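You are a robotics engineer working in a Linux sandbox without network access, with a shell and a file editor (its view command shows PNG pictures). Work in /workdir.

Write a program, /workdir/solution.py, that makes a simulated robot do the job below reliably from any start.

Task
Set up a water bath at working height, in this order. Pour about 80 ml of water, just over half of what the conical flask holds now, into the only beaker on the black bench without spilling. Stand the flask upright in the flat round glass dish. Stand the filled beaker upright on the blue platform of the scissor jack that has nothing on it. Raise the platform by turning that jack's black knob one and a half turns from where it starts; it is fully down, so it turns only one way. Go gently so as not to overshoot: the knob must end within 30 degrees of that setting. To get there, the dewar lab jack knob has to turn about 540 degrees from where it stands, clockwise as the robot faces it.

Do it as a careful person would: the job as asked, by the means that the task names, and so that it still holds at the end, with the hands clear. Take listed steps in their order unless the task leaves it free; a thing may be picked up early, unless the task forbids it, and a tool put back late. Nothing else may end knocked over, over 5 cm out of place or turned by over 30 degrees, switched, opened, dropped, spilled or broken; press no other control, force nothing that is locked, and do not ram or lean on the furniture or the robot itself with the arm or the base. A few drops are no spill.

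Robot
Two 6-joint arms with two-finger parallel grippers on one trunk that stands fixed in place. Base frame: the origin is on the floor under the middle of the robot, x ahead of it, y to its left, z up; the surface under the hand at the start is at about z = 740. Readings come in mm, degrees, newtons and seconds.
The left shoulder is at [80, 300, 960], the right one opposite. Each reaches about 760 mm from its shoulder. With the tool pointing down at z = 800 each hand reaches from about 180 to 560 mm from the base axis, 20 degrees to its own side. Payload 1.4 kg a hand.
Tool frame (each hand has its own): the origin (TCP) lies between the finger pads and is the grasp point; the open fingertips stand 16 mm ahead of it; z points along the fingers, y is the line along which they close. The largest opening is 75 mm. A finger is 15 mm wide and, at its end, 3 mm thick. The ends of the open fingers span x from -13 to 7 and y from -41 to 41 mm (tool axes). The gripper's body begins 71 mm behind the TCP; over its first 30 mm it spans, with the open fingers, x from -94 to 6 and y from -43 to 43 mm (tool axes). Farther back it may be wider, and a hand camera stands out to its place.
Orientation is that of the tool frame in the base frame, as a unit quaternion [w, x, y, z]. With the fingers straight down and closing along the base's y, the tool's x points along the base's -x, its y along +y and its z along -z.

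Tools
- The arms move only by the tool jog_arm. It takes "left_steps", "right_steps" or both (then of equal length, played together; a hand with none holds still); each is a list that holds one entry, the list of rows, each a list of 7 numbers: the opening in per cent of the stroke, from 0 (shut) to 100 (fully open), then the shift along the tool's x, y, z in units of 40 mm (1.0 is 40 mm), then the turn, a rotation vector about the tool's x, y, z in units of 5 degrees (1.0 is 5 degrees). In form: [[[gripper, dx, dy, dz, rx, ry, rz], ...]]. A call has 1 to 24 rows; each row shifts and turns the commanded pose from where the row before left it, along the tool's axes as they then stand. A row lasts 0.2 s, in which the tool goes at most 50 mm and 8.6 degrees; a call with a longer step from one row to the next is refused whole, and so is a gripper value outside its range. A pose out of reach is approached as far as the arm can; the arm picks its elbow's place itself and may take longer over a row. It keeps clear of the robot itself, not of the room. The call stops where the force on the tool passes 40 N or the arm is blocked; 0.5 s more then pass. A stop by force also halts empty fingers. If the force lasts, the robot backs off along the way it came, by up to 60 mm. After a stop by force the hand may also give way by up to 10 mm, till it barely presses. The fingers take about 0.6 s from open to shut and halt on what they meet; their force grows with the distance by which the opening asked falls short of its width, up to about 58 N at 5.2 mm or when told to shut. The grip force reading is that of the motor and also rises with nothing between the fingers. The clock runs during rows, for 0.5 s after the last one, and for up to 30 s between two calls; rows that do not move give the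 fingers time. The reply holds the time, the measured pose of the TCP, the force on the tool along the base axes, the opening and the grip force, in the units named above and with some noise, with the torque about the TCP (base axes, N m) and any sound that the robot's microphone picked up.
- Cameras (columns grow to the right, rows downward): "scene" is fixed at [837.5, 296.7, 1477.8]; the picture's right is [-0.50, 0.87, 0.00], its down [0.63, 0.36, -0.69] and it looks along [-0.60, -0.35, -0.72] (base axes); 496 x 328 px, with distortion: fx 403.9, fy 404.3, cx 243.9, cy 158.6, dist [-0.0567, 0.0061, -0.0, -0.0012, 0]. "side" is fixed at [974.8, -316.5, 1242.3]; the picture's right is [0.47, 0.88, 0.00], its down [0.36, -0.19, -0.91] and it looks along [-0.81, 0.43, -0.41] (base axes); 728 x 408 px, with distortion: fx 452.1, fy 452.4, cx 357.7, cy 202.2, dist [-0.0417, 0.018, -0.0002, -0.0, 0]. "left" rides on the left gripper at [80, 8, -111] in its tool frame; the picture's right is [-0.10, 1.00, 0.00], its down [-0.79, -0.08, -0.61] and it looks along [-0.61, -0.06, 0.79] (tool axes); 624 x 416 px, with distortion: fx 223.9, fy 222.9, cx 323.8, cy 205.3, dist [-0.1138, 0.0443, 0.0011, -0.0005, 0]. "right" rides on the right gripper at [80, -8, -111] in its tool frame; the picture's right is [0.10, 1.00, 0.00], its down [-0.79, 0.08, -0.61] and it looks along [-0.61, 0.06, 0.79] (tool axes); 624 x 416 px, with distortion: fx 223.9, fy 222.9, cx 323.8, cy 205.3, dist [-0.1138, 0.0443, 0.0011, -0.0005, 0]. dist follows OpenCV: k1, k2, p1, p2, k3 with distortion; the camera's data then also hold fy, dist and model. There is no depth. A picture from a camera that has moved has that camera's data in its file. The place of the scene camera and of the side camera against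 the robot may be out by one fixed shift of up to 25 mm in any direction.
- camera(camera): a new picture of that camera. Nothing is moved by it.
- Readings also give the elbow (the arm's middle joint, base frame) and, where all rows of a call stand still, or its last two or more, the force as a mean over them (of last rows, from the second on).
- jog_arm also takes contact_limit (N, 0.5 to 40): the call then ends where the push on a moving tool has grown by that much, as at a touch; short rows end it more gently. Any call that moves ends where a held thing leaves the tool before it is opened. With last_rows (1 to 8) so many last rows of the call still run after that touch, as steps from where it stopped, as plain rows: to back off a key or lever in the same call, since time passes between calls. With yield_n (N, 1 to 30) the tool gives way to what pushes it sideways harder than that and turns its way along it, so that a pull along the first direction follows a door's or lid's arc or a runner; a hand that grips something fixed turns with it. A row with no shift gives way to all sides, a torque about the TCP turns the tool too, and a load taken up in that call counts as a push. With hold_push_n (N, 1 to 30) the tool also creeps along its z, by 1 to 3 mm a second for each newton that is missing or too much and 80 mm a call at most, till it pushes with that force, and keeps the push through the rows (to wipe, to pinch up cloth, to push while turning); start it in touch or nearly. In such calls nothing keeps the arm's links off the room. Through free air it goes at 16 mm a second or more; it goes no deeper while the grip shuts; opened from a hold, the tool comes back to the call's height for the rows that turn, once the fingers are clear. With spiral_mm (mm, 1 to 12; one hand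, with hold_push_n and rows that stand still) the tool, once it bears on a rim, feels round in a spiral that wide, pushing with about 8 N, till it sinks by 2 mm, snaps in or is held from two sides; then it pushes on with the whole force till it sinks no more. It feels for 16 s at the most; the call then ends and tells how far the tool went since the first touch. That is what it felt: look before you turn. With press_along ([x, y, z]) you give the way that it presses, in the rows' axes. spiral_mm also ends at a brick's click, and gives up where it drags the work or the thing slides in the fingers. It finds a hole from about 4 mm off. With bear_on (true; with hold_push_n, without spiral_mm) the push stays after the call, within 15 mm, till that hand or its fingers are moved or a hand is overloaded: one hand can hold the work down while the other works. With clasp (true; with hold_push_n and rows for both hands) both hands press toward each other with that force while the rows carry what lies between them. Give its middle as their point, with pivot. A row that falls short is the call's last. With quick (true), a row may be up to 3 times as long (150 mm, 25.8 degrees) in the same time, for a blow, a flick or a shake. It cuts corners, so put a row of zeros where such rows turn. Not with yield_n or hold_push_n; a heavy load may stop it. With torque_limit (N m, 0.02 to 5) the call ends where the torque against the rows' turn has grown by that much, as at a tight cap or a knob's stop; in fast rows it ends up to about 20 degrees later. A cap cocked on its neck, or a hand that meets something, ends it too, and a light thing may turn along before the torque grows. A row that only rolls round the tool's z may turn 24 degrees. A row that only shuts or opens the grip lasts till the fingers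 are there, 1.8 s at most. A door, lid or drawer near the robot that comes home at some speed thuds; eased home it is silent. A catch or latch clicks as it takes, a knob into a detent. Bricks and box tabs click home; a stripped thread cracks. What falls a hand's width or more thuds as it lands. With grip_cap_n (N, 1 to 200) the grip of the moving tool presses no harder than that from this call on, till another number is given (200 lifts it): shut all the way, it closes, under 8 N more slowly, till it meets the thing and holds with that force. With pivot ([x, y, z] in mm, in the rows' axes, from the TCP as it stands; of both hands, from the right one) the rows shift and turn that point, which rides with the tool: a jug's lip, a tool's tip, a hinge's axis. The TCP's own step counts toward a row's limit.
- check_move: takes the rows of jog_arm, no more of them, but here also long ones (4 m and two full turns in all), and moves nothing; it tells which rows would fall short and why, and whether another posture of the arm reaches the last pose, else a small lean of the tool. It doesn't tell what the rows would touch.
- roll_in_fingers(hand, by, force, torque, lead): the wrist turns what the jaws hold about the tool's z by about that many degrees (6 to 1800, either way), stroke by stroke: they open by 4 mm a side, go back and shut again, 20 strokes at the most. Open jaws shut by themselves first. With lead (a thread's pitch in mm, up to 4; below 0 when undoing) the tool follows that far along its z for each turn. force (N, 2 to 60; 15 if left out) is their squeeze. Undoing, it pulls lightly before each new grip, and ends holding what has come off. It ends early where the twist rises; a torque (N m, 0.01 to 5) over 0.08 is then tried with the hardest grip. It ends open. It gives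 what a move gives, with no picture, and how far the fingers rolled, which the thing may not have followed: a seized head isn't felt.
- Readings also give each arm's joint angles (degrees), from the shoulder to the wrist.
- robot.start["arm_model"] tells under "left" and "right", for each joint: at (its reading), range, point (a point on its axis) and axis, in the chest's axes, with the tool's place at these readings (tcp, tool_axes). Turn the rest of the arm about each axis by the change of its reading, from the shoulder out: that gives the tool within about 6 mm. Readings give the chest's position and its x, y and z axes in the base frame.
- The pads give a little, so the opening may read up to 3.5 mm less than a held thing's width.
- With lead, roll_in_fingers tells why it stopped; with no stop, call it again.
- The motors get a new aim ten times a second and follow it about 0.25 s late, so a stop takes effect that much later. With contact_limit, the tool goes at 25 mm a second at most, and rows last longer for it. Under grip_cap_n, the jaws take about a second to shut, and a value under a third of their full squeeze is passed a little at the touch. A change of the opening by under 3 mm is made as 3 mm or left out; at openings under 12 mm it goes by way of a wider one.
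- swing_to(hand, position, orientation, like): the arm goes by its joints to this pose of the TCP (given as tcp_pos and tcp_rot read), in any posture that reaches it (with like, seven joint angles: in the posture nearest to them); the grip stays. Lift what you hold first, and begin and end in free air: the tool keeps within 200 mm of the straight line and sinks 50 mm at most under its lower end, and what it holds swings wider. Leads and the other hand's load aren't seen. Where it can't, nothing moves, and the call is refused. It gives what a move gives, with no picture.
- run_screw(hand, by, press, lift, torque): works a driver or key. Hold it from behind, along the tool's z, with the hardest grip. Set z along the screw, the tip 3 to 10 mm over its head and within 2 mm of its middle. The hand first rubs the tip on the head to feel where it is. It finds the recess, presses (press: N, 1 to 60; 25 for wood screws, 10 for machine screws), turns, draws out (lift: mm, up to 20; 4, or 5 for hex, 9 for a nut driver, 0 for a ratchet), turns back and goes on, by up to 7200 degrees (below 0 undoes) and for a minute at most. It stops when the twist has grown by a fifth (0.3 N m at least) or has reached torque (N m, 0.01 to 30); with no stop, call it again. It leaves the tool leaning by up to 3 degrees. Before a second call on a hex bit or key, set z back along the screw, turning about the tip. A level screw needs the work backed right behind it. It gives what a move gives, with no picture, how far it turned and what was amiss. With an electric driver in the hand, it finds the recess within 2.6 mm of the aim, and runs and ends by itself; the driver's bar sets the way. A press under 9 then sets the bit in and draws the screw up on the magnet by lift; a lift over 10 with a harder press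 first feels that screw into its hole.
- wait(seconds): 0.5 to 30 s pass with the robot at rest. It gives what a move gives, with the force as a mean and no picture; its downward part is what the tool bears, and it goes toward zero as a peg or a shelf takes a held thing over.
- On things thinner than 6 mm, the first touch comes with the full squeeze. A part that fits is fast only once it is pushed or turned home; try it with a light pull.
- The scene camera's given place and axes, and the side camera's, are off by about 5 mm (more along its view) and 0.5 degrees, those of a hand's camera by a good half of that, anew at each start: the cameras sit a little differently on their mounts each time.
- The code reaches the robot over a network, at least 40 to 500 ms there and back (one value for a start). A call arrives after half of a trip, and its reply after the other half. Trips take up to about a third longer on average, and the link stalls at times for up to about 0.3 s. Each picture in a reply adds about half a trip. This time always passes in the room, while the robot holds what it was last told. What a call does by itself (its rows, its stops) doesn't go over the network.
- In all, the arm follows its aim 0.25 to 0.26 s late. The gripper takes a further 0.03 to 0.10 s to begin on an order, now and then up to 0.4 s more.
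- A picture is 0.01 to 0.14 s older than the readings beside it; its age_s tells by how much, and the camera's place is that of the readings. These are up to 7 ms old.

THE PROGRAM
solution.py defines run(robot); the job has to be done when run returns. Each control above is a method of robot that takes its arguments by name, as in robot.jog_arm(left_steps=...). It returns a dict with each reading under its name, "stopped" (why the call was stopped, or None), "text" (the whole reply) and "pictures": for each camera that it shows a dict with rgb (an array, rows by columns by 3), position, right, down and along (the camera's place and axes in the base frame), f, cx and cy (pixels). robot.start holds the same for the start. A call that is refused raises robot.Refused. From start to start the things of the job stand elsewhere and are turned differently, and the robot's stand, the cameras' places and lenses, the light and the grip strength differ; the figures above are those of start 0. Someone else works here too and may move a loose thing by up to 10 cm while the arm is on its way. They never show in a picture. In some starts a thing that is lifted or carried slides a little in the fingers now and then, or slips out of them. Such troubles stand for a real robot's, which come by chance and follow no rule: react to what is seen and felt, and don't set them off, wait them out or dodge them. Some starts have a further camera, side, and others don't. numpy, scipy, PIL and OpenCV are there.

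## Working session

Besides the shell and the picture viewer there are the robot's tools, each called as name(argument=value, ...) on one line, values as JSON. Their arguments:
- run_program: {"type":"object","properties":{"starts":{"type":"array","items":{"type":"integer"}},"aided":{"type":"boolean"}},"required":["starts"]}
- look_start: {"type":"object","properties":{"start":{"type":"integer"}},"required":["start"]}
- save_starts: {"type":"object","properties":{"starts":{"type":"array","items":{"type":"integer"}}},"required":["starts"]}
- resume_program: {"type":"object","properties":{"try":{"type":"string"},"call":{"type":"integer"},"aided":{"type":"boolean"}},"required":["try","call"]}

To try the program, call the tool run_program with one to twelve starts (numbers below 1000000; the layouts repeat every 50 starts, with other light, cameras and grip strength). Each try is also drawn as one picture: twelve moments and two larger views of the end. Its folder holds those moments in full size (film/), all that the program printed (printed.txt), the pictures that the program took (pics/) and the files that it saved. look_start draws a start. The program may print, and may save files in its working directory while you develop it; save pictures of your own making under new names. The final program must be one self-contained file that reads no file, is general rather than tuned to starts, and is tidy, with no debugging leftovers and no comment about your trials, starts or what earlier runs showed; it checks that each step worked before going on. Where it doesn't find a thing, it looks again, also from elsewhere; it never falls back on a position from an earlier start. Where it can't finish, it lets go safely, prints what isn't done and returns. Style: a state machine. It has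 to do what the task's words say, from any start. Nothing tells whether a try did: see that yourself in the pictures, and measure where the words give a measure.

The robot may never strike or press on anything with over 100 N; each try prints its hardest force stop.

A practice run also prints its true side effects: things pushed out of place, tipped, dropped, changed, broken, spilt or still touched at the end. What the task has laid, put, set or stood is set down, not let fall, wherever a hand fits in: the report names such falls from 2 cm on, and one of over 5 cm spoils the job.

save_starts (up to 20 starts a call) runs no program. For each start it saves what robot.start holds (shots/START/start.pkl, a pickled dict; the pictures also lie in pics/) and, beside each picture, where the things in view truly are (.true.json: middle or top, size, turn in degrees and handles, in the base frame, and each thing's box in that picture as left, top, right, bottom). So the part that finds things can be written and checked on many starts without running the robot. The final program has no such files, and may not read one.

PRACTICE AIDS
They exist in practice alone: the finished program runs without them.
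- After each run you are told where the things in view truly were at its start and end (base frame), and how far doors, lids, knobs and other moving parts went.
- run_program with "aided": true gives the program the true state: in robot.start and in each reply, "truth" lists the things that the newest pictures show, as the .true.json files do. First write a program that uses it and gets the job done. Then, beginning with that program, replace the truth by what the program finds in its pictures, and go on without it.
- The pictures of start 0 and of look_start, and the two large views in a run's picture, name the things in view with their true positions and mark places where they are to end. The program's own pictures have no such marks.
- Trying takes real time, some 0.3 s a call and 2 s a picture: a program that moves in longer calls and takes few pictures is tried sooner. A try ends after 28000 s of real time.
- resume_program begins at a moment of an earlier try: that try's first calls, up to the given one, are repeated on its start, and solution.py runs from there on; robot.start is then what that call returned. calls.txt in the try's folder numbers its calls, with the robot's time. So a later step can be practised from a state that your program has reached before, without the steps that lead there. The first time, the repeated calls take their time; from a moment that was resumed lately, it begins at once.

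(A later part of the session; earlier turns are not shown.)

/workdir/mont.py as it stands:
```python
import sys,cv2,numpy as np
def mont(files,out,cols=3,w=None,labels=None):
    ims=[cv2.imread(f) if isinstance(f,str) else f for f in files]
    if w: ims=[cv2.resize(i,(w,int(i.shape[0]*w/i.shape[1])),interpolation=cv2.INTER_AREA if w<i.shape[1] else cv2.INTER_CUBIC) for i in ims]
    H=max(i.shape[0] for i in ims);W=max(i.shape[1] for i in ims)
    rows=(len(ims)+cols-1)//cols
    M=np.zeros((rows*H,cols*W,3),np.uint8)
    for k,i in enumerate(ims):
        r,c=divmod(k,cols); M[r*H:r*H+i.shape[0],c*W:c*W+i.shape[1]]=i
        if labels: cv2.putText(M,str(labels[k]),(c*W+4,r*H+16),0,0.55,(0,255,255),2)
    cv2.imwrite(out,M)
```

```bash
cd /workdir; ls; wc -l src/* dev/*; cat src/p1_geom.py
```

```text
__pycache__
build.sh
dev
mont.py
pics
runs
shots
solution.py
src
start0
summ.py
v
      133 src/p1_geom.py
      276 src/p2_cal.py
      110 src/p5_arm.py
      105 src/p6_plan.py
    81288 dev/cal0.pkl
    82167 dev/cal1.pkl
       25 dev/cam.py
       54 dev/devlib.py
       22 dev/e1.py
       15 dev/e2.py
       33 dev/e3.py
       47 dev/jk.py
       73 dev/kin.py
       25 dev/load.py
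       13 dev/t1.py
       10 dev/t10.py
       20 dev/t11.py
        8 dev/t2.py
       12 dev/t3.py
       39 dev/t4.py
       23 dev/t5.py
       31 dev/t6.py
       18 dev/t7.py
       25 dev/t8.py
        6 dev/t9.py
   164578 total
import copy

import cv2
import numpy as np
from scipy import ndimage
from scipy.optimize import least_squares
from scipy.spatial.transform import Rotation

DEG = np.pi / 180
UP = np.array([0.0, 0.0, 1.0])
BENCH = 740.0


# ---------------------------------------------------------------- geometry

def unit(v):
    v = np.asarray(v, float)
    return v / np.linalg.norm(v, axis=-1, keepdims=True)


def turn(vector):
    """Rotation matrix of a rotation vector in degrees."""
    return cv2.Rodrigues(np.asarray(vector, float) * DEG)[0]


def turn_of(matrix):
    """Rotation vector, in degrees, of a rotation matrix."""
    return Rotation.from_matrix(matrix).as_rotvec() / DEG


def rot_x(a):
    c, s = np.cos(a * DEG), np.sin(a * DEG)
    return np.array([[1, 0, 0], [0, c, -s], [0, s, c]])


def rot_y(a):
    c, s = np.cos(a * DEG), np.sin(a * DEG)
    return np.array([[c, 0, s], [0, 1, 0], [-s, 0, c]])


def rot_z(a):
    c, s = np.cos(a * DEG), np.sin(a * DEG)
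    return np.array([[c, -s, 0], [s, c, 0], [0, 0, 1]])


def heading(a):
    return np.array([np.cos(a * DEG), np.sin(a * DEG), 0.0])


def azimuth(v):
    return np.arctan2(v[1], v[0]) / DEG


def wrap(a, period=360.0):
    return (a + period / 2) % period - period / 2


def at_height(p, z):
    return np.array([p[0], p[1], z], float)


def tool_axes(az, dip, roll=0.0):
    """Tool whose fingers head to `az`, `dip` degrees below level, with the camera beneath at roll 0."""
    return rot_z(az) @ rot_y(90 + dip) @ rot_z(roll)


def between(a, b, step, angle):
    """Poses from a (left out) to b on a straight line, at most `step` mm and `angle` degrees apart."""
    w = turn_of(a[1].T @ b[1])
    n = int(max(1, np.ceil(np.linalg.norm(b[0] - a[0]) / step), np.ceil(np.linalg.norm(w) / angle)))
    return [(a[0] + (b[0] - a[0]) * k / n, a[1] @ turn(w * k / n)) for k in range(1, n + 1)]


# ---------------------------------------------------------------- the arms' kinematics

SIDE = {"left": 1, "right": -1}
JOINT_LOW = np.array([-148.0, -88, 2, -88, 2, -118])
JOINT_HIGH = np.array([173.0, 118, 175, 88, 178, 118])
UPPER_ARM, FOREARM, WRIST_LINK = 264.0, np.array([-60.0, 0, 245]), 74.0
WRIST_TO_TCP = np.array([44.0, 0, 166.3])
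CAMERA_PLACE = {h: np.array([80.0, 8 * s, -111]) for h, s in SIDE.items()}
CAMERA_AXES = {h: unit([[-0.098 * s, 0.995, 0], [-0.787, -0.077 * s, -0.612], [-0.609, -0.06 * s, 0.791]]).T
               for h, s in SIDE.items()}


def arm_root(hand):
    return np.array([60.0, 300 * SIDE[hand], 960])


def chain(hand, q):
    """Shoulder, elbow, the two wrist points and the TCP, and the tool's axes."""
    m = -SIDE[hand]
    R = rot_z(m * q[0])
    points = [arm_root(hand) + 20 * R[:, 0]]
    for angle, link in zip(q[1:4], (UPPER_ARM * UP, FOREARM, WRIST_LINK * UP)):
        R = R @ rot_y(angle)
        points.append(points[-1] + R @ link)
    R = R @ rot_x(m * (q[4] - 90)) @ rot_z(m * q[5])
    return np.array(points + [points[-1] + R @ WRIST_TO_TCP]), R


def forward(hand, q):
    points, R = chain(hand, q)
    return points[-1], R


def inverse(hand, pose):
    """Joint angles (elbow up) that reach a pose, whatever their limits; None beyond the arm's length."""
    p, R = pose
    m = -SIDE[hand]
    w = p - R @ WRIST_TO_TCP - arm_root(hand)
    base = azimuth(w)
    M = rot_z(-base) @ R
    yaw, pitch = -np.arcsin(np.clip(M[1, 2], -1, 1)), np.arctan2(M[0, 2], M[2, 2])
    roll = azimuth(((rot_y(pitch / DEG) @ rot_x(yaw / DEG)).T @ M)[:, 0])
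    r = np.hypot(w[0], w[1]) - 20 - WRIST_LINK * np.sin(pitch)
    z = w[2] - WRIST_LINK * np.cos(pitch)
    fore = np.linalg.norm(FOREARM)
    cosine = (r * r + z * z - UPPER_ARM ** 2 - fore ** 2) / (2 * UPPER_ARM * fore)
    if abs(cosine) > 1:
        return None
    bend = np.arccos(cosine)
    shoulder = np.arctan2(r, z) - np.arctan2(fore * np.sin(bend), UPPER_ARM + fore * cosine)
    elbow = bend + np.arctan2(-FOREARM[0], FOREARM[2])
    return np.array([m * base, shoulder / DEG, elbow / DEG, wrap((pitch - shoulder - elbow) / DEG),
                     90 + m * yaw / DEG, m * roll])


def joint_margin(q):
    """Degrees left to the nearest joint limit; the stretched elbow counts as one."""
    if q is None:
        return -90.0
    return min((q - JOINT_LOW).min(), (JOINT_HIGH - q).min(), q[2] - 22)
```

```bash
cd /workdir; cat src/p2_cal.py
```

```text
# ---------------------------------------------------------------- pictures

class View:
    """A picture with its camera model. `p` and `R` are the best estimate of where the camera stood."""

    def __init__(self, name, picture):
        self.name = name
        self.rgb = np.asarray(picture["rgb"])
        u, _, v = np.linalg.svd(np.array([picture["right"], picture["down"], picture["along"]], float).T)
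        self.p, self.R = np.array(picture["position"], float), u @ v
        self.given = (self.p, self.R)
        self.f = np.array([picture["f"], picture.get("fy", picture["f"])], float)
        self.centre = np.array([picture["cx"], picture["cy"]], float)
        self.dist = np.array(picture.get("dist", np.zeros(5)), float)
        self.free = np.ones(self.rgb.shape[:2], bool)
        self.joints, self.slack, self.jack_marks = None, np.zeros(6), None
        self.layers = {}

    def shifted(self, x):
        other = copy.copy(self)
        other.p, other.R = self.p + x[:3], turn(x[3:]) @ self.R
        return other

    def distortion(self, x, y):
        k1, k2, p1, p2, k3 = self.dist
        r2 = np.minimum(x * x + y * y, 9.0)
        return (1 + r2 * (k1 + r2 * (k2 + r2 * k3)),
                2 * p1 * x * y + p2 * (r2 + 2 * x * x), p1 * (r2 + 2 * y * y) + 2 * p2 * x * y)

    def project(self, points):
        c = (np.asarray(points, float) - self.p) @ self.R
        z = np.maximum(c[..., 2], 1e-3)
        x, y = np.clip(c[..., 0] / z, -9, 9), np.clip(c[..., 1] / z, -9, 9)
        g, dx, dy = self.distortion(x, y)
        return np.stack([x * g + dx, y * g + dy], -1) * self.f + self.centre

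    def local_rays(self, uv):
        t = (np.asarray(uv, float) - self.centre) / self.f
        x, y = t[..., 0], t[..., 1]
        for _ in range(20):
            g, dx, dy = self.distortion(x, y)
            x, y = (x + (t[..., 0] - dx) / g) / 2, (y + (t[..., 1] - dy) / g) / 2
        return unit(np.stack([x, y, np.ones_like(x)], -1))

    def shows(self, uv):
        """Which of these pixels lie in the picture and are not hidden by the hand itself."""
        h, w = self.free.shape
        inside = (uv[..., 0] > 2) & (uv[..., 0] < w - 3) & (uv[..., 1] > 2) & (uv[..., 1] < h - 3)
        return inside & self.free[np.clip(uv[..., 1], 0, h - 1).astype(int), np.clip(uv[..., 0], 0, w - 1).astype(int)]

    def hide_hand(self, opening):
        """Masks the fingers and the gripper's body, drawn from their outline in the tool's axes."""
        local = copy.copy(self)
        local.p, local.R = CAMERA_PLACE[self.name], CAMERA_AXES[self.name]
        mask = np.zeros(self.free.shape, np.uint8)
        g = opening / 2
        parts = [[(x, s * y, z) for x, y, z in ((8, g, 17), (-14, g, 17), (8, g + 4, 17), (8, g, -70),
                                               (8, g + 31, -56), (8, g + 31, -70), (-45, g, -56), (-45, g + 31, -56))]
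                 for s in (1, -1)]
        parts.append([(x, y, z) for x in (-60, -5) for y in (-50, 50) for z in (-60, -130)])
        for part in parts:
            corners = np.array(part, float)
            mix = np.linspace(0, 1, 7)[:, None, None, None]
            outline = local.project((corners[:, None] * mix + corners[None] * (1 - mix)).reshape(-1, 3))
            cv2.fillConvexPoly(mask, cv2.convexHull(np.clip(outline, -2000, 2000).astype(np.int32)), 1)
        self.free = cv2.dilate(mask, np.ones((9, 9), np.uint8)) == 0

    def layer(self, name):
        if name not in self.layers:
            rgb = cv2.GaussianBlur(self.rgb.astype(np.float32), (0, 0), 0.7)
            self.layers.update(blue=rgb[..., 2], blueness=rgb[..., 2] - rgb[..., 0],
                               paint=((rgb[..., 2] - rgb[..., 0] > 0.36 * rgb[..., 2] + 4)
                                      & (rgb[..., 2] - rgb[..., 1] > 0.17 * rgb[..., 2] + 2)).astype(np.float32),
                               grey=np.sqrt(rgb.mean(2) + 8))
        return self.layers[name]


def sample(image, uv):
    return ndimage.map_coordinates(image, [uv[..., 1], uv[..., 0]], order=1, mode="nearest")


def plan_grid(centre, half, cell, z):
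    """Points of a level square at height z; rows run along x and columns along y."""
    s = np.arange(-half, half + cell / 2, cell)
    x, y = np.meshgrid(centre[0] + s, centre[1] + s, indexing="ij")
    return np.stack([x, y, np.full_like(x, z)], -1)


# ---------------------------------------------------------------- the jack, and the arms' calibration against it

PLATE_HALF = np.array([91.5, 98.4])
PLATE_TOP, FOOT_TOP = BENCH + 56, BENCH + 3.5


class Jack:
    """The jack's place. Its own x points from the knob into the jack, its y to the left, and z is the base's."""

    def __init__(self, x, y, yaw):
        self.origin, self.yaw, self.R = np.array([x, y, 0.0]), yaw, rot_z(yaw)

    def to_base(self, points):
        return np.asarray(points, float) @ self.R.T + self.origin

    def to_own(self, points):
        return (np.asarray(points, float) - self.origin) @ self.R

    def edges(self, eye):
        """Ends of the four edges of the platform and the four of the foot, as their outline is seen from `eye`."""
        corners = np.array([[-1, -1], [1, -1], [1, 1], [-1, 1]]) * PLATE_HALF
        outward = np.array([[0, -1], [1, 0], [0, 1], [-1, 0]])
        near = ((self.to_own(eye)[:2] - corners) * outward).sum(1) > 0
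        z = np.r_[PLATE_TOP - 1.0 * near, np.where(near, BENCH, FOOT_TOP)]
        ends = [self.to_base(np.c_[np.tile(c, (2, 1)), z]) for c in (corners, np.roll(corners, -1, 0))]
        return ends[0], ends[1], np.c_[np.tile(outward, (2, 1)), np.zeros(8)] @ self.R.T

    def covers(self, eye, points, z, margin):
        """Whether the sight lines to these points cross the plate at height z."""
        hit = eye + (points - eye) * ((z - eye[2]) / (points[:, 2] - eye[2]))[:, None]
        return (abs(self.to_own(hit)[:, :2]) < PLATE_HALF + margin).all(1)

    def marks(self, view, reach, count=32):
        """Finds the plates' edges within `reach` pixels of where they are expected: (edge numbers, rays)."""
        a, b, outward = self.edges(view.p)
        edge = np.repeat(np.arange(8), count)
        points = a[edge] + (b - a)[edge] * np.tile(np.linspace(0.04, 0.96, count), 8)[:, None]
        margin = 3 + reach
        backed = (edge < 4) & self.covers(view.p, points, FOOT_TOP, margin)
        good = ~((edge >= 4) & self.covers(view.p, points, PLATE_TOP, margin)) & ~(backed & (reach > 4))
        uv = view.project(points)
        along = view.project(points + unit(b - a)[edge]) - uv
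        normal = unit(np.c_[-along[:, 1], along[:, 0]] + 1e-9)
        normal *= -np.sign(((view.project(points + outward[edge]) - uv) * normal).sum(1))[:, None]
        steps = np.arange(-reach, reach + 0.01, 0.25)
        line = uv[:, None] + normal[:, None] * steps[:, None]
        rise = sample(view.layer("blueness"), line + normal[:, None]) - sample(view.layer("blueness"), line - normal[:, None])
        best = rise.argmax(1)
        found = line[np.arange(len(edge)), best]
        good &= (rise.max(1) > 7) & (best > 0) & (best < len(steps) - 1) & view.shows(found)
        good &= sample(view.layer("paint"), found + 3 * normal) > 0.5
        return edge[good], view.local_rays(found[good])

    def misfit(self, view, marks):
        """Distances in pixels between found marks and the edges."""
        a, b, _ = self.edges(view.p)
        return (marks[1] @ view.R.T * unit(np.cross(a - view.p, b - view.p))[marks[0]]).sum(1) * view.f[0]


def find_jack(views, centre, half):
    """Best match of the platform's rectangle to the blue paint in these views: (Jack, share that is blue)."""
    cell = 4.0
    grid = plan_grid(centre, half, cell, PLATE_TOP)
    blue, seen = np.zeros(grid.shape[:2], np.float32), np.zeros(grid.shape[:2], np.float32)
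    for view in views:
        uv = view.project(grid)
        shown, paint = view.shows(uv), sample(view.layer("paint"), uv)
        weight = shown * (1.0 if view.name in SIDE else 0.2 + 0.5 * paint)
        blue += weight * paint
        seen += weight
    vote = ((2 * blue - seen) / (seen + 0.3)).astype(np.float32)
    offsets = plan_grid((0, 0), 160, cell, 0)
    best = (-np.inf,)
    for yaw in np.arange(-88.0, 90, 2):
        beyond = (abs(offsets @ rot_z(yaw))[..., :2] - PLATE_HALF).max(-1)
        inside = (beyond < 0).astype(np.float32)
        score = cv2.filter2D(vote, -1, inside - ((beyond >= 0) & (beyond < 16)), borderType=cv2.BORDER_CONSTANT)
        i = np.unravel_index(score.argmax(), score.shape)
        if score[i] > best[0]:
            best = (score[i], i, yaw, inside)
    _, i, yaw, inside = best
    share = cv2.filter2D((vote > 0).astype(np.float32), -1, inside / inside.sum(), borderType=cv2.BORDER_CONSTANT)[i]
    return Jack(grid[i][0], grid[i][1], yaw), float(share)


class Calibration:
    """Where the hands and their cameras truly are, fitted to the jack's edges in all pictures so far.

    Per arm: six joint offsets, a shift and turn of its root, and a shift and turn of the camera on its mount.
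    Each picture has a little slack of its own on top of that.
    """

    SPREAD = np.r_[0.7, 0.7, 0.7, 2.2, 2.2, 2.2, 5, 3, 2, 0.3, 0.4, 0.3, 2, 2, 2, 0.3, 0.3, 0.3]
    SLACK = np.r_[0.7, 0.7, 0.7, 0.13, 0.13, 0.13]

    def __init__(self):
        self.errors = {hand: np.zeros(18) for hand in SIDE}
        self.jack, self.views = None, []

    @staticmethod
    def _true(hand, q, e):
        p, R = forward(hand, q + e[:6])
        tilt = turn(e[9:12])
        return arm_root(hand) + e[6:9] + tilt @ (p - arm_root(hand)), tilt @ R

    def true_pose(self, hand, q):
        return self._true(hand, q, self.errors[hand])

    def joints_for(self, hand, pose):
        """The joint readings at which the tool truly has this pose, or None."""
        e = self.errors[hand]
        tilt = turn(e[9:12])
        q = inverse(hand, (arm_root(hand) + tilt.T @ (pose[0] - arm_root(hand) - e[6:9]), tilt.T @ pose[1]))
        return None if q is None else q - e[:6]

    def camera_pose(self, view, e):
        p0, R0 = forward(view.name, view.joints)
        p, R = self._true(view.name, view.joints, e)
        return p + R @ (R0.T @ (view.given[0] - p0) + e[12:15]), R @ turn(e[15:18]) @ R0.T @ view.given[1]

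    def place(self, view):
        p, R = self.camera_pose(view, self.errors[view.name])
        view.p, view.R = p + view.slack[:3], turn(view.slack[3:]) @ R

    def lock_on(self, view, jack, spread):
        """Aligns one view by itself with the jack, from several first guesses; keeps the marks if they fit."""
        best = (0, None)
        guesses = [(0, 0, 0)] + ([] if spread < 1 else [(3, 0, 0), (-3, 0, 0), (0, 3, 0), (0, -3, 0)])
        prior = spread * np.r_[6, 6, 6, 3, 3, 3]
        for guess in guesses:
            x = np.r_[0, 0, 0, view.R @ np.array(guess, float)]
            for reach in (r for r in (24, 12, 6, 3, 2.5) if r <= 24 * spread):
                marks = jack.marks(view.shifted(x), reach)
                if len(marks[0]) < 20:
                    break
                x = least_squares(lambda y: np.r_[jack.misfit(view.shifted(y), marks), y / prior], x,
                                  loss="soft_l1" if reach > 20 else "cauchy", f_scale=reach / 5, max_nfev=12).x
            else:
                close = abs(jack.misfit(view.shifted(x), marks)) < 1.0
                merit = close.sum() - 2 * np.sum((x / prior) ** 2)
                if merit > best[0] and (np.bincount(marks[0][close] % 4, minlength=4) >= 6).sum() >= 2:
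                    best = (merit, (marks[0][close], marks[1][close]))
        view.jack_marks = best[1] if best[0] >= 25 else None
        return view.jack_marks is not None

    def add(self, view, spread):
        """Places a new view, and learns from it if it shows the jack."""
        self.place(view)
        if self.jack is None or not self.lock_on(view, self.jack, spread):
            return False
        self.views.append(view)
        self.solve()
        return True

    def solve(self, rounds=4):
        first = {"left": 3, "right": 21}
        for _ in range(rounds):
            n = 39 + 6 * len(self.views)
            weight = 1 / np.r_[1e3, 1e3, 1e3, self.SPREAD, self.SPREAD, np.tile(self.SLACK, len(self.views))] ** 2
            state = np.concatenate([np.zeros(3), self.errors["left"], self.errors["right"]] + [v.slack for v in self.views])
            for k, view in enumerate(self.views):
                weight[39 + 6 * k:45 + 6 * k] /= 1 + np.sum((view.slack / self.SLACK) ** 2) / 15
            normal, pull = np.diag(weight), -weight * state
            for k, view in enumerate(self.views):
                e, jack = self.errors[view.name], self.jack
                r = jack.misfit(view, view.jack_marks)
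                by_pose = np.array([jack.misfit(view.shifted(d), view.jack_marks) - r for d in np.eye(6) * 0.01]).T / 0.01
                by_jack = np.array([Jack(*(np.r_[jack.origin[:2], jack.yaw] + d)).misfit(view, view.jack_marks) - r
                                    for d in np.eye(3) * 0.01]).T / 0.01
                if "sensitivity" not in view.layers:
                    p0, R0 = self.camera_pose(view, e)
                    view.layers["sensitivity"] = np.array([np.r_[p - p0, turn_of(R @ R0.T)] for p, R in (
                        self.camera_pose(view, e + d) for d in np.eye(18) * 0.01)]).T / 0.01
                J = np.zeros((len(r), n))
                J[:, :3], J[:, 39 + 6 * k:45 + 6 * k] = by_jack, by_pose
                J[:, first[view.name]:first[view.name] + 18] = by_pose @ view.layers["sensitivity"]
                w = 1 / 0.6 ** 2 / (1 + (r / max(0.6, 1.5 * np.median(abs(r)))) ** 2)
                normal += J.T @ (J * w[:, None])
                pull -= J.T @ (r * w)
            step = np.linalg.solve(normal, pull)
            self.jack = Jack(*(np.r_[self.jack.origin[:2], self.jack.yaw] + step[:3]))
            for hand, i in first.items():
                self.errors[hand] = self.errors[hand] + step[i:i + 18]
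            for k, view in enumerate(self.views):
                view.slack = view.slack + step[39 + 6 * k:45 + 6 * k]
                self.place(view)
```

```bash
cd /workdir; cat src/p5_arm.py src/p6_plan.py dev/devlib.py dev/load.py build.sh
```

```text
# ---------------------------------------------------------------- moving an arm

class Trouble(Exception):
    """A step did not work."""


class Arm:
    """Moves one hand to true poses, allowing for the calibration and for the lag and sag of its soft joints."""

    LAG = np.array([0.12, 0.62, 0.35, 0.18, 0.35, 0.22])

    def __init__(self, robot, hand, calibration):
        self.robot, self.hand, self.calibration = robot, hand, calibration
        self.opening = 100.0
        self.sag, self.direction = np.zeros(6), np.zeros(6)
        self.read(robot.start)
        self.command, self.target = self.reading, self.q

    def read(self, reply):
        w, x, y, z = reply[self.hand + "_tcp_rot"]
        self.reading = (np.array(reply[self.hand + "_tcp_pos"], float), Rotation.from_quat([x, y, z, w]).as_matrix())
        self.q = np.delete(np.array(reply[self.hand + "_joint angles"], float), 2)
        self.width = float(reply[self.hand + "_grip_width"])
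        self.force = np.array(reply.get(self.hand + "_mean force", reply[self.hand + "_contact_force"]), float)
        self.reply = reply

    @property
    def pose(self):
        """Where the tool truly is."""
        p0, R0 = forward(self.hand, self.q)
        p, R = self.calibration.true_pose(self.hand, self.q)
        return p + R @ R0.T @ (self.reading[0] - p0), R @ R0.T @ self.reading[1]

    @property
    def aim(self):
        """The true pose that the tool was last sent to."""
        return self.calibration.true_pose(self.hand, self.target)

    def joints(self, pose):
        q = self.calibration.joints_for(self.hand, pose)
        if joint_margin(q) < -6:
            raise Trouble("a pose is out of the %s arm's reach" % self.hand)
        return np.clip(q, JOINT_LOW + 1, JOINT_HIGH - 1)

    def _command_for(self, q):
        moving = abs(q - self.target) > 0.04
        self.direction = np.where(moving, np.sign(q - self.target), self.direction)
        self.target = q
        return forward(self.hand, np.clip(q + self.sag + self.LAG * self.direction, JOINT_LOW + 0.3, JOINT_HIGH - 0.3))

    def _send(self, commands, **options):
        """Plays commanded poses as rows. Returns why the robot stopped, or None."""
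        rows, last = [], self.command
        for command in commands:
            for p, R in between(last, command, 48, 8.4):
                rows.append([self.opening, *(last[1].T @ (p - last[0]) / 40), *(turn_of(last[1].T @ R) / 5)])
                last = (p, R)
        self.command = last
        for k in range(0, len(rows), 24):
            steps = [[[float(x) for x in row] for row in rows[k:k + 24]]]
            self.read(self.robot.jog_arm(**{self.hand + "_steps": steps}, **options))
            if self.reply["stopped"]:
                self.command, self.target, self.direction = self.reading, self.q, np.zeros(6)
                return self.reply["stopped"]
        return None

    def follow(self, poses, **options):
        """One row for each true pose."""
        return self.follow_joints([self.joints(pose) for pose in poses], **options)

    def follow_joints(self, path, **options):
        return self._send([self._command_for(q) for q in path], **options)

    def move(self, pose, step=25.0, angle=6.0, **options):
        """Straight line to a true pose."""
        return self.follow(between(self.aim, pose, step, angle), **options)

    def rest(self, rows=2, **options):
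        return self._send([self.command] * rows, **options)

    def grip(self, width, rows=1, **options):
        self.opening = float(np.clip(width / 0.75, 0, 100))
        return self.rest(rows, **options)

    def settle(self, pose=None, tolerance=1.0, tries=5):
        """Works the joints through their friction until the tool is at the pose. Returns the error left, in mm."""
        pose = self.aim if pose is None else pose
        goal = self.joints(pose)
        for attempt in range(tries + 1):
            p, R = self.pose
            error = np.linalg.norm(p - pose[0]) + 1.0 * np.linalg.norm(turn_of(R.T @ pose[1]))
            if error < tolerance or attempt == tries:
                return error
            miss = goal - self.joints(self.pose)
            wanted = abs(miss) > 0.06
            self.sag = self.sag + wanted * (miss - (goal - self.target))
            self.direction = np.where(wanted, np.sign(miss), self.direction)
            self.target = np.where(wanted, goal, self.target)
            self._send([self._command_for(self.target)] * 2)

    def look(self, spread=0.3):
        """A placed picture from the hand's camera, taken at rest."""
        self.rest(2)
        view = View(self.hand, self.robot.camera(camera=self.hand)["pictures"][self.hand])
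        view.joints = self.q
        view.hide_hand(self.width)
        self.calibration.add(view, spread)
        return view


# ---------------------------------------------------------------- what the arms must keep clear of

def look_pose(hand, point, az, elevation, distance, above=22.0, roll=0.0):
    """Tool pose whose camera looks toward `az` and down at a point that lies `above` degrees up the picture."""
    sight = rot_z(az) @ rot_y(90 + elevation)
    R = sight @ rot_z(90 + roll) @ rot_x(-above) @ CAMERA_AXES[hand].T
    return point - distance * sight[:, 2] - R @ CAMERA_PLACE[hand], R


def arm_balls(hand, q, opening=75.0):
    """Balls (x, y, z, radius) that cover the arm; the first ten are the fingers."""
    points, R = chain(hand, q)
    g = opening / 2
    tool = np.array([(x, s * (g + y), z, r) for s in (1, -1) for x, y, z, r in (
        (-3, 2, 8, 9), (-10, 7, -20, 15), (-15, 13, -55, 20), (-50, 13, -60, 17), (-82, 13, -64, 12))]
        + [(x, y, -84, 24) for x in (-22, -66) for y in (-24, 24)]
        + [(-44, 0, z, 35) for z in (-115, -145, -175)]
        + [(88, 0, -121, 24), (50, 0, -125, 11), (20, 0, -125, 11)], float)
    upward = unit(points[3] - points[2])
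    outward = np.cross(upward, rot_z(-SIDE[hand] * q[0])[:, 1])
    links = [(*(points[3] + 55 * outward), 42), (*points[2], 45), (*points[1], 50)]
    links += [(*(points[1] + (points[2] - points[1]) * t), 38) for t in (0.25, 0.5, 0.75)]
    links += [(*(points[0] + (points[1] - points[0]) * t), 40) for t in (0.4, 0.7)]
    return np.vstack([np.c_[tool[:, :3] @ R.T + points[-1], tool[:, 3]], links])


def box_gap(points, low, high):
    d = np.maximum(np.asarray(low) - points, points - np.asarray(high))
    return np.linalg.norm(np.maximum(d, 0), axis=1) + np.minimum(d.max(1), 0)


def post_gap(points, place, radius, top):
    d = np.c_[np.linalg.norm(points[:, :2] - place[:2], axis=1) - radius, points[:, 2] - top]
    return np.linalg.norm(np.maximum(d, 0), axis=1) + np.minimum(d.max(1), 0)


class Room:
    """Free space: above the bench, off the robot, the jack, the glassware and the clutter round the work area."""

    def __init__(self, jack, posts=(), other_arm=None, ceiling_of_unknown=None):
        self.jack, self.posts, self.other_arm, self.unknown = jack, list(posts), other_arm, ceiling_of_unknown

    def gaps(self, balls):
        p, own = balls[:, :3], self.jack.to_own(balls[:, :3])
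        gaps = [p[:, 2] - BENCH,
                box_gap(p, (-100, -450, 0), (168, 450, 853)),
                post_gap(p, np.array([-40.0, 0]), 40, 2000),
                box_gap(own, (*-PLATE_HALF, 0), (*PLATE_HALF, PLATE_TOP)),
                box_gap(own, (-128, -28, 0), (0, 28, PLATE_TOP)),
                box_gap(own, (120, 120, 0), (900, 900, 905)), box_gap(own, (25, 325, 0), (900, 900, 840)),
                box_gap(own, (115, -900, 0), (900, -280, 935)), box_gap(own, (0, -900, 0), (900, -325, 785)),
                box_gap(own, (-120, -900, 0), (900, -570, 960))]
        gaps += [post_gap(p, *post) for post in self.posts]
        if self.unknown is not None:
            gaps.append(box_gap(own, (-250, -900, 0), (900, 900, self.unknown)))
        if self.other_arm is not None:
            apart = np.linalg.norm(p[:, None] - self.other_arm[None, :, :3], axis=2) - self.other_arm[:, 3]
            gaps.append(apart.min(1) - 15)
        return np.min(gaps, axis=0) - balls[:, 3]

    def clearance(self, hand, q, opening=75.0, load=None):
        """Least gap, in mm, between the room and the arm with the balls that it carries (tool axes)."""
        balls = arm_balls(hand, q, opening)
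        gap = min(self.gaps(balls).min(), (post_gap(balls[:22, :3], arm_root(hand), 55, 1010) - balls[:22, 3]).min())
        if load is not None:
            p, R = forward(hand, q)
            carried = np.c_[load[:, :3] @ R.T + p, load[:, 3]]
            gap = min(gap, self.gaps(carried).min(), (post_gap(carried[:, :3], arm_root(hand), 55, 1010) - load[:, 3]).min())
        return gap


def joint_line(hand, a, b, step=30.0, angle=7.0):
    """Joint angles from a (left out) to b, in steps that move the tool by about `step` mm and `angle` degrees."""
    poses = [forward(hand, a + (b - a) * t) for t in np.linspace(0, 1, 5)]
    need = max(max(np.linalg.norm(v[0] - u[0]) / step, np.linalg.norm(turn_of(u[1].T @ v[1])) / angle)
               for u, v in zip(poses, poses[1:]))
    n = max(1, int(np.ceil(4 * need)))
    return [a + (b - a) * k / n for k in range(1, n + 1)]


def find_route(hand, start, goal, room, opening=75.0, wanted=15.0):
    """A path of joint angles for the empty hand: direct, or by way of raised postures. None if all are blocked."""
    def raised(q, by):
        p, R = forward(hand, q)
        for share in (1.0, 0.7, 0.4):
            for lean in (0, 10, 20, 35):
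                higher = inverse(hand, (p + by * share * UP, turn(-lean * rot_z(-SIDE[hand] * q[0])[:, 1]) @ R))
                if joint_margin(higher) > 0:
                    return higher
        return q

    ends = min(wanted, *(room.clearance(hand, q, opening) - 2 for q in (start, goal)))
    tucked = np.array([(start[0] + goal[0]) / 2, 0, 80, 60, 90, (start[5] + goal[5]) / 2])
    ways = [[]] + [via for by in (60, 130, 220) for via in (
        [raised(start, by)], [raised(goal, by)], [raised(start, by), raised(goal, by)])]
    ways += [[raised(start, 130), tucked, raised(goal, 130)],
             [raised(start, 130), np.r_[start[0], tucked[1:]], np.r_[goal[0], tucked[1:]], raised(goal, 130)]]
    for via in ways:
        stations = [start, *via, goal]
        path = [q for a, b in zip(stations, stations[1:]) for q in joint_line(hand, a, b)]
        if all(room.clearance(hand, q, opening) >= ends for q in path):
            return path
    return None


import pickle
LOG=[]
def keep(v,tag,**k):
    c=copy.copy(v);c.layers={};LOG.append(dict(tag=tag,v=c.__dict__,**k));return v
def dump(): pickle.dump(LOG,open('log.pkl','wb'))
def truth(r,name): return next(t for t in r['truth'] if t['name']==name)
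np.set_printoptions(precision=2,suppress=True,linewidth=170)
class Dev:
    def __init__(s,robot):
        s.robot=robot;s.cal=Calibration();s.arms={h:Arm(robot,h,s.cal) for h in SIDE}
        T=truth(robot.start,'dewar lab jack top');s.cal.jack=Jack(T['top'][0]+3,T['top'][1]-3,T['yaw']+90)
        s.T={k:np.array(truth(robot.start,n)['centre']) for k,n in (('flask','conical flask'),('beaker','lab beaker'),('dish','petri dish'))}
        for a in s.arms.values(): a.move((a.aim[0]+70*UP,a.aim[1]))
    def room(s,h,skip=(),unknown=None):
        o=s.arms['left' if h=='right' else 'right']
        posts=[(s.T[k],r,z) for k,r,z in (('flask',42,800),('flask',28,845),('flask',19,886),('beaker',40,836),('dish',45,755)) if k not in skip]
        return Room(s.cal.jack,posts,arm_balls(o.hand,o.q),unknown)
    def go(s,h,pose,**k):
        a=s.arms[h];q=a.joints(pose);path=find_route(h,a.target,q,s.room(h,**k),a.width)
        if path is None: raise Trouble('no route')
        a.sag=np.zeros(6);r=a.follow_joints(path)
        if r: print('stop',r)
    def view(s,h,pt,az,el,dist,tag,spread=.3,above=22,gap=15,**k):
        best=None;room=s.room(h,**k)
        for da in (0,-10,10,-20,20,-35,35):
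            for de in (0,-5,5,-12,12):
                for roll in (0,-20,20,-40,40):
                    pose=look_pose(h,np.array(pt,float),az+da,el+de,dist,above,roll);q=inverse(h,pose)
                    if joint_margin(q)<5 or room.clearance(h,q)<gap: continue
                    c=abs(da)+2*abs(de)+abs(roll)/4
                    if best is None or c<best[0]: best=(c,pose)
        if best is None: print('no view',tag);return
        s.go(h,best[1],**k);v=s.arms[h].look(spread);print(tag,h,best[0],v.jack_marks is not None,v.slack)
        return keep(v,tag,T=s.T,jack=(*s.cal.jack.origin[:2],s.cal.jack.yaw))
    def park(s,h):
        a=s.arms[h];a.follow_joints(find_route(h,a.target,np.array([-8,0,85,60,90,0.]),s.room(h),a.width))
    def calibrate(s,h):
        j=s.cal.jack;sg=SIDE[h];az=azimuth(j.origin-arm_root(h))
        for i,(da,el,d) in enumerate(((0,50,300),(-45*sg,58,280),(35*sg,48,330))):
            s.view(h,at_height(j.origin,PLATE_TOP),az+da,el,d,'cal',1.3 if i<2 else .5,unknown=890)
    def retruth(s,r=None):
        r=r or s.robot.start;J=truth(s.robot.start,'dewar lab jack top');tj=Jack(J['top'][0],J['top'][1],J['yaw']+90)
        for k,n in (('flask','conical flask'),('beaker','lab beaker'),('dish','petri dish')):
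            try: s.T[k]=at_height(s.cal.jack.to_base(tj.to_own(truth(r,n)['centre'])),BENCH)
            except StopIteration: pass
    def tell(s,tag,h='right'):
        a=s.arms[h];r=a.reply;o=[]
        for t in r.get('truth',[]):
            if t['name'] in('conical flask','lab beaker','petri dish'): o.append((t['name'][:7],t['centre'],t['tilt'],{k:v for k,v in t.items() if k not in('name','centre','size','yaw','tilt','foot_top_z')}))
        print(tag,'t',r['time_s'],'err',a.pose[0]-a.aim[0],'dq',a.q-a.target,'w',a.width,'F',a.force,o,[l for l in r['text'].split('\n') if 'sound' in l or 'heard' in l])
def compose(a,b): return a[0]+a[1]@b[0],a[1]@b[1]
def invert(a): return -a[1].T@a[0],a[1].T
import sys,pickle,json,glob,os,time
sys.path.insert(0,'/workdir')
from mont import mont
for f in sorted(glob.glob('/workdir/src/p*.py')): exec(compile(open(f).read(),f,'exec'))
np.set_printoptions(precision=2,suppress=True,linewidth=170)
def start_truth(s):
    T={}
    for f in glob.glob(f'/workdir/shots/{s%50}/pics/*.true.json'):
        for t in json.load(open(f))['things']: T.setdefault(t['name'],t)
    return T
def bgr(v,g=.7): return (255*(v.rgb[:,:,::-1]/255.)**g).astype(np.uint8)
def logs(run):
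    L=pickle.load(open(f'/workdir/runs/{run}/log.pkl','rb'))
    for l in L:
        v=View.__new__(View);v.__dict__.update(l['v']);l['v']=v
    return L
def tru(s,jack):
    T=start_truth(s);J=T['dewar lab jack top'];tj=Jack(J['top'][0],J['top'][1],J['yaw']+90)
    return {k:at_height(jack.to_base(tj.to_own(T[n]['centre'])),BENCH) for k,n in (('flask','conical flask'),('beaker','lab beaker'),('dish','petri dish'))}
def rect(v,o,ex,ey,xr,yr,sc,g=.7):
    X,Y=np.meshgrid(np.arange(*xr,1/sc),np.arange(yr[1],yr[0],-1/sc));uv=v.project(o+X[...,None]*ex+Y[...,None]*ey).astype(np.float32)
    im=cv2.remap(bgr(v,g),uv[...,0],uv[...,1],cv2.INTER_CUBIC)
    for x in range(int(np.ceil(xr[0]/10))*10,int(xr[1]),10): cv2.line(im,(int((x-xr[0])*sc),0),(int((x-xr[0])*sc),12),(0,255,0));cv2.putText(im,str(x),(int((x-xr[0])*sc)-8,24),0,.35,(0,255,0))
    for y in range(int(np.ceil(yr[0]/10))*10,int(yr[1]),10): cv2.line(im,(0,int((yr[1]-y)*sc)),(12,int((yr[1]-y)*sc)),(0,255,0));cv2.putText(im,str(y),(14,int((yr[1]-y)*sc)+4),0,.35,(0,255,0))
    return im
#!/bin/bash
# build.sh [experiment]
cd /workdir
if [ -n "$1" ]; then cat src/p[1-7]*.py dev/devlib.py dev/$1.py > solution.py; else cat src/p*.py > solution.py; fi
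python3 -m py_compile solution.py
```

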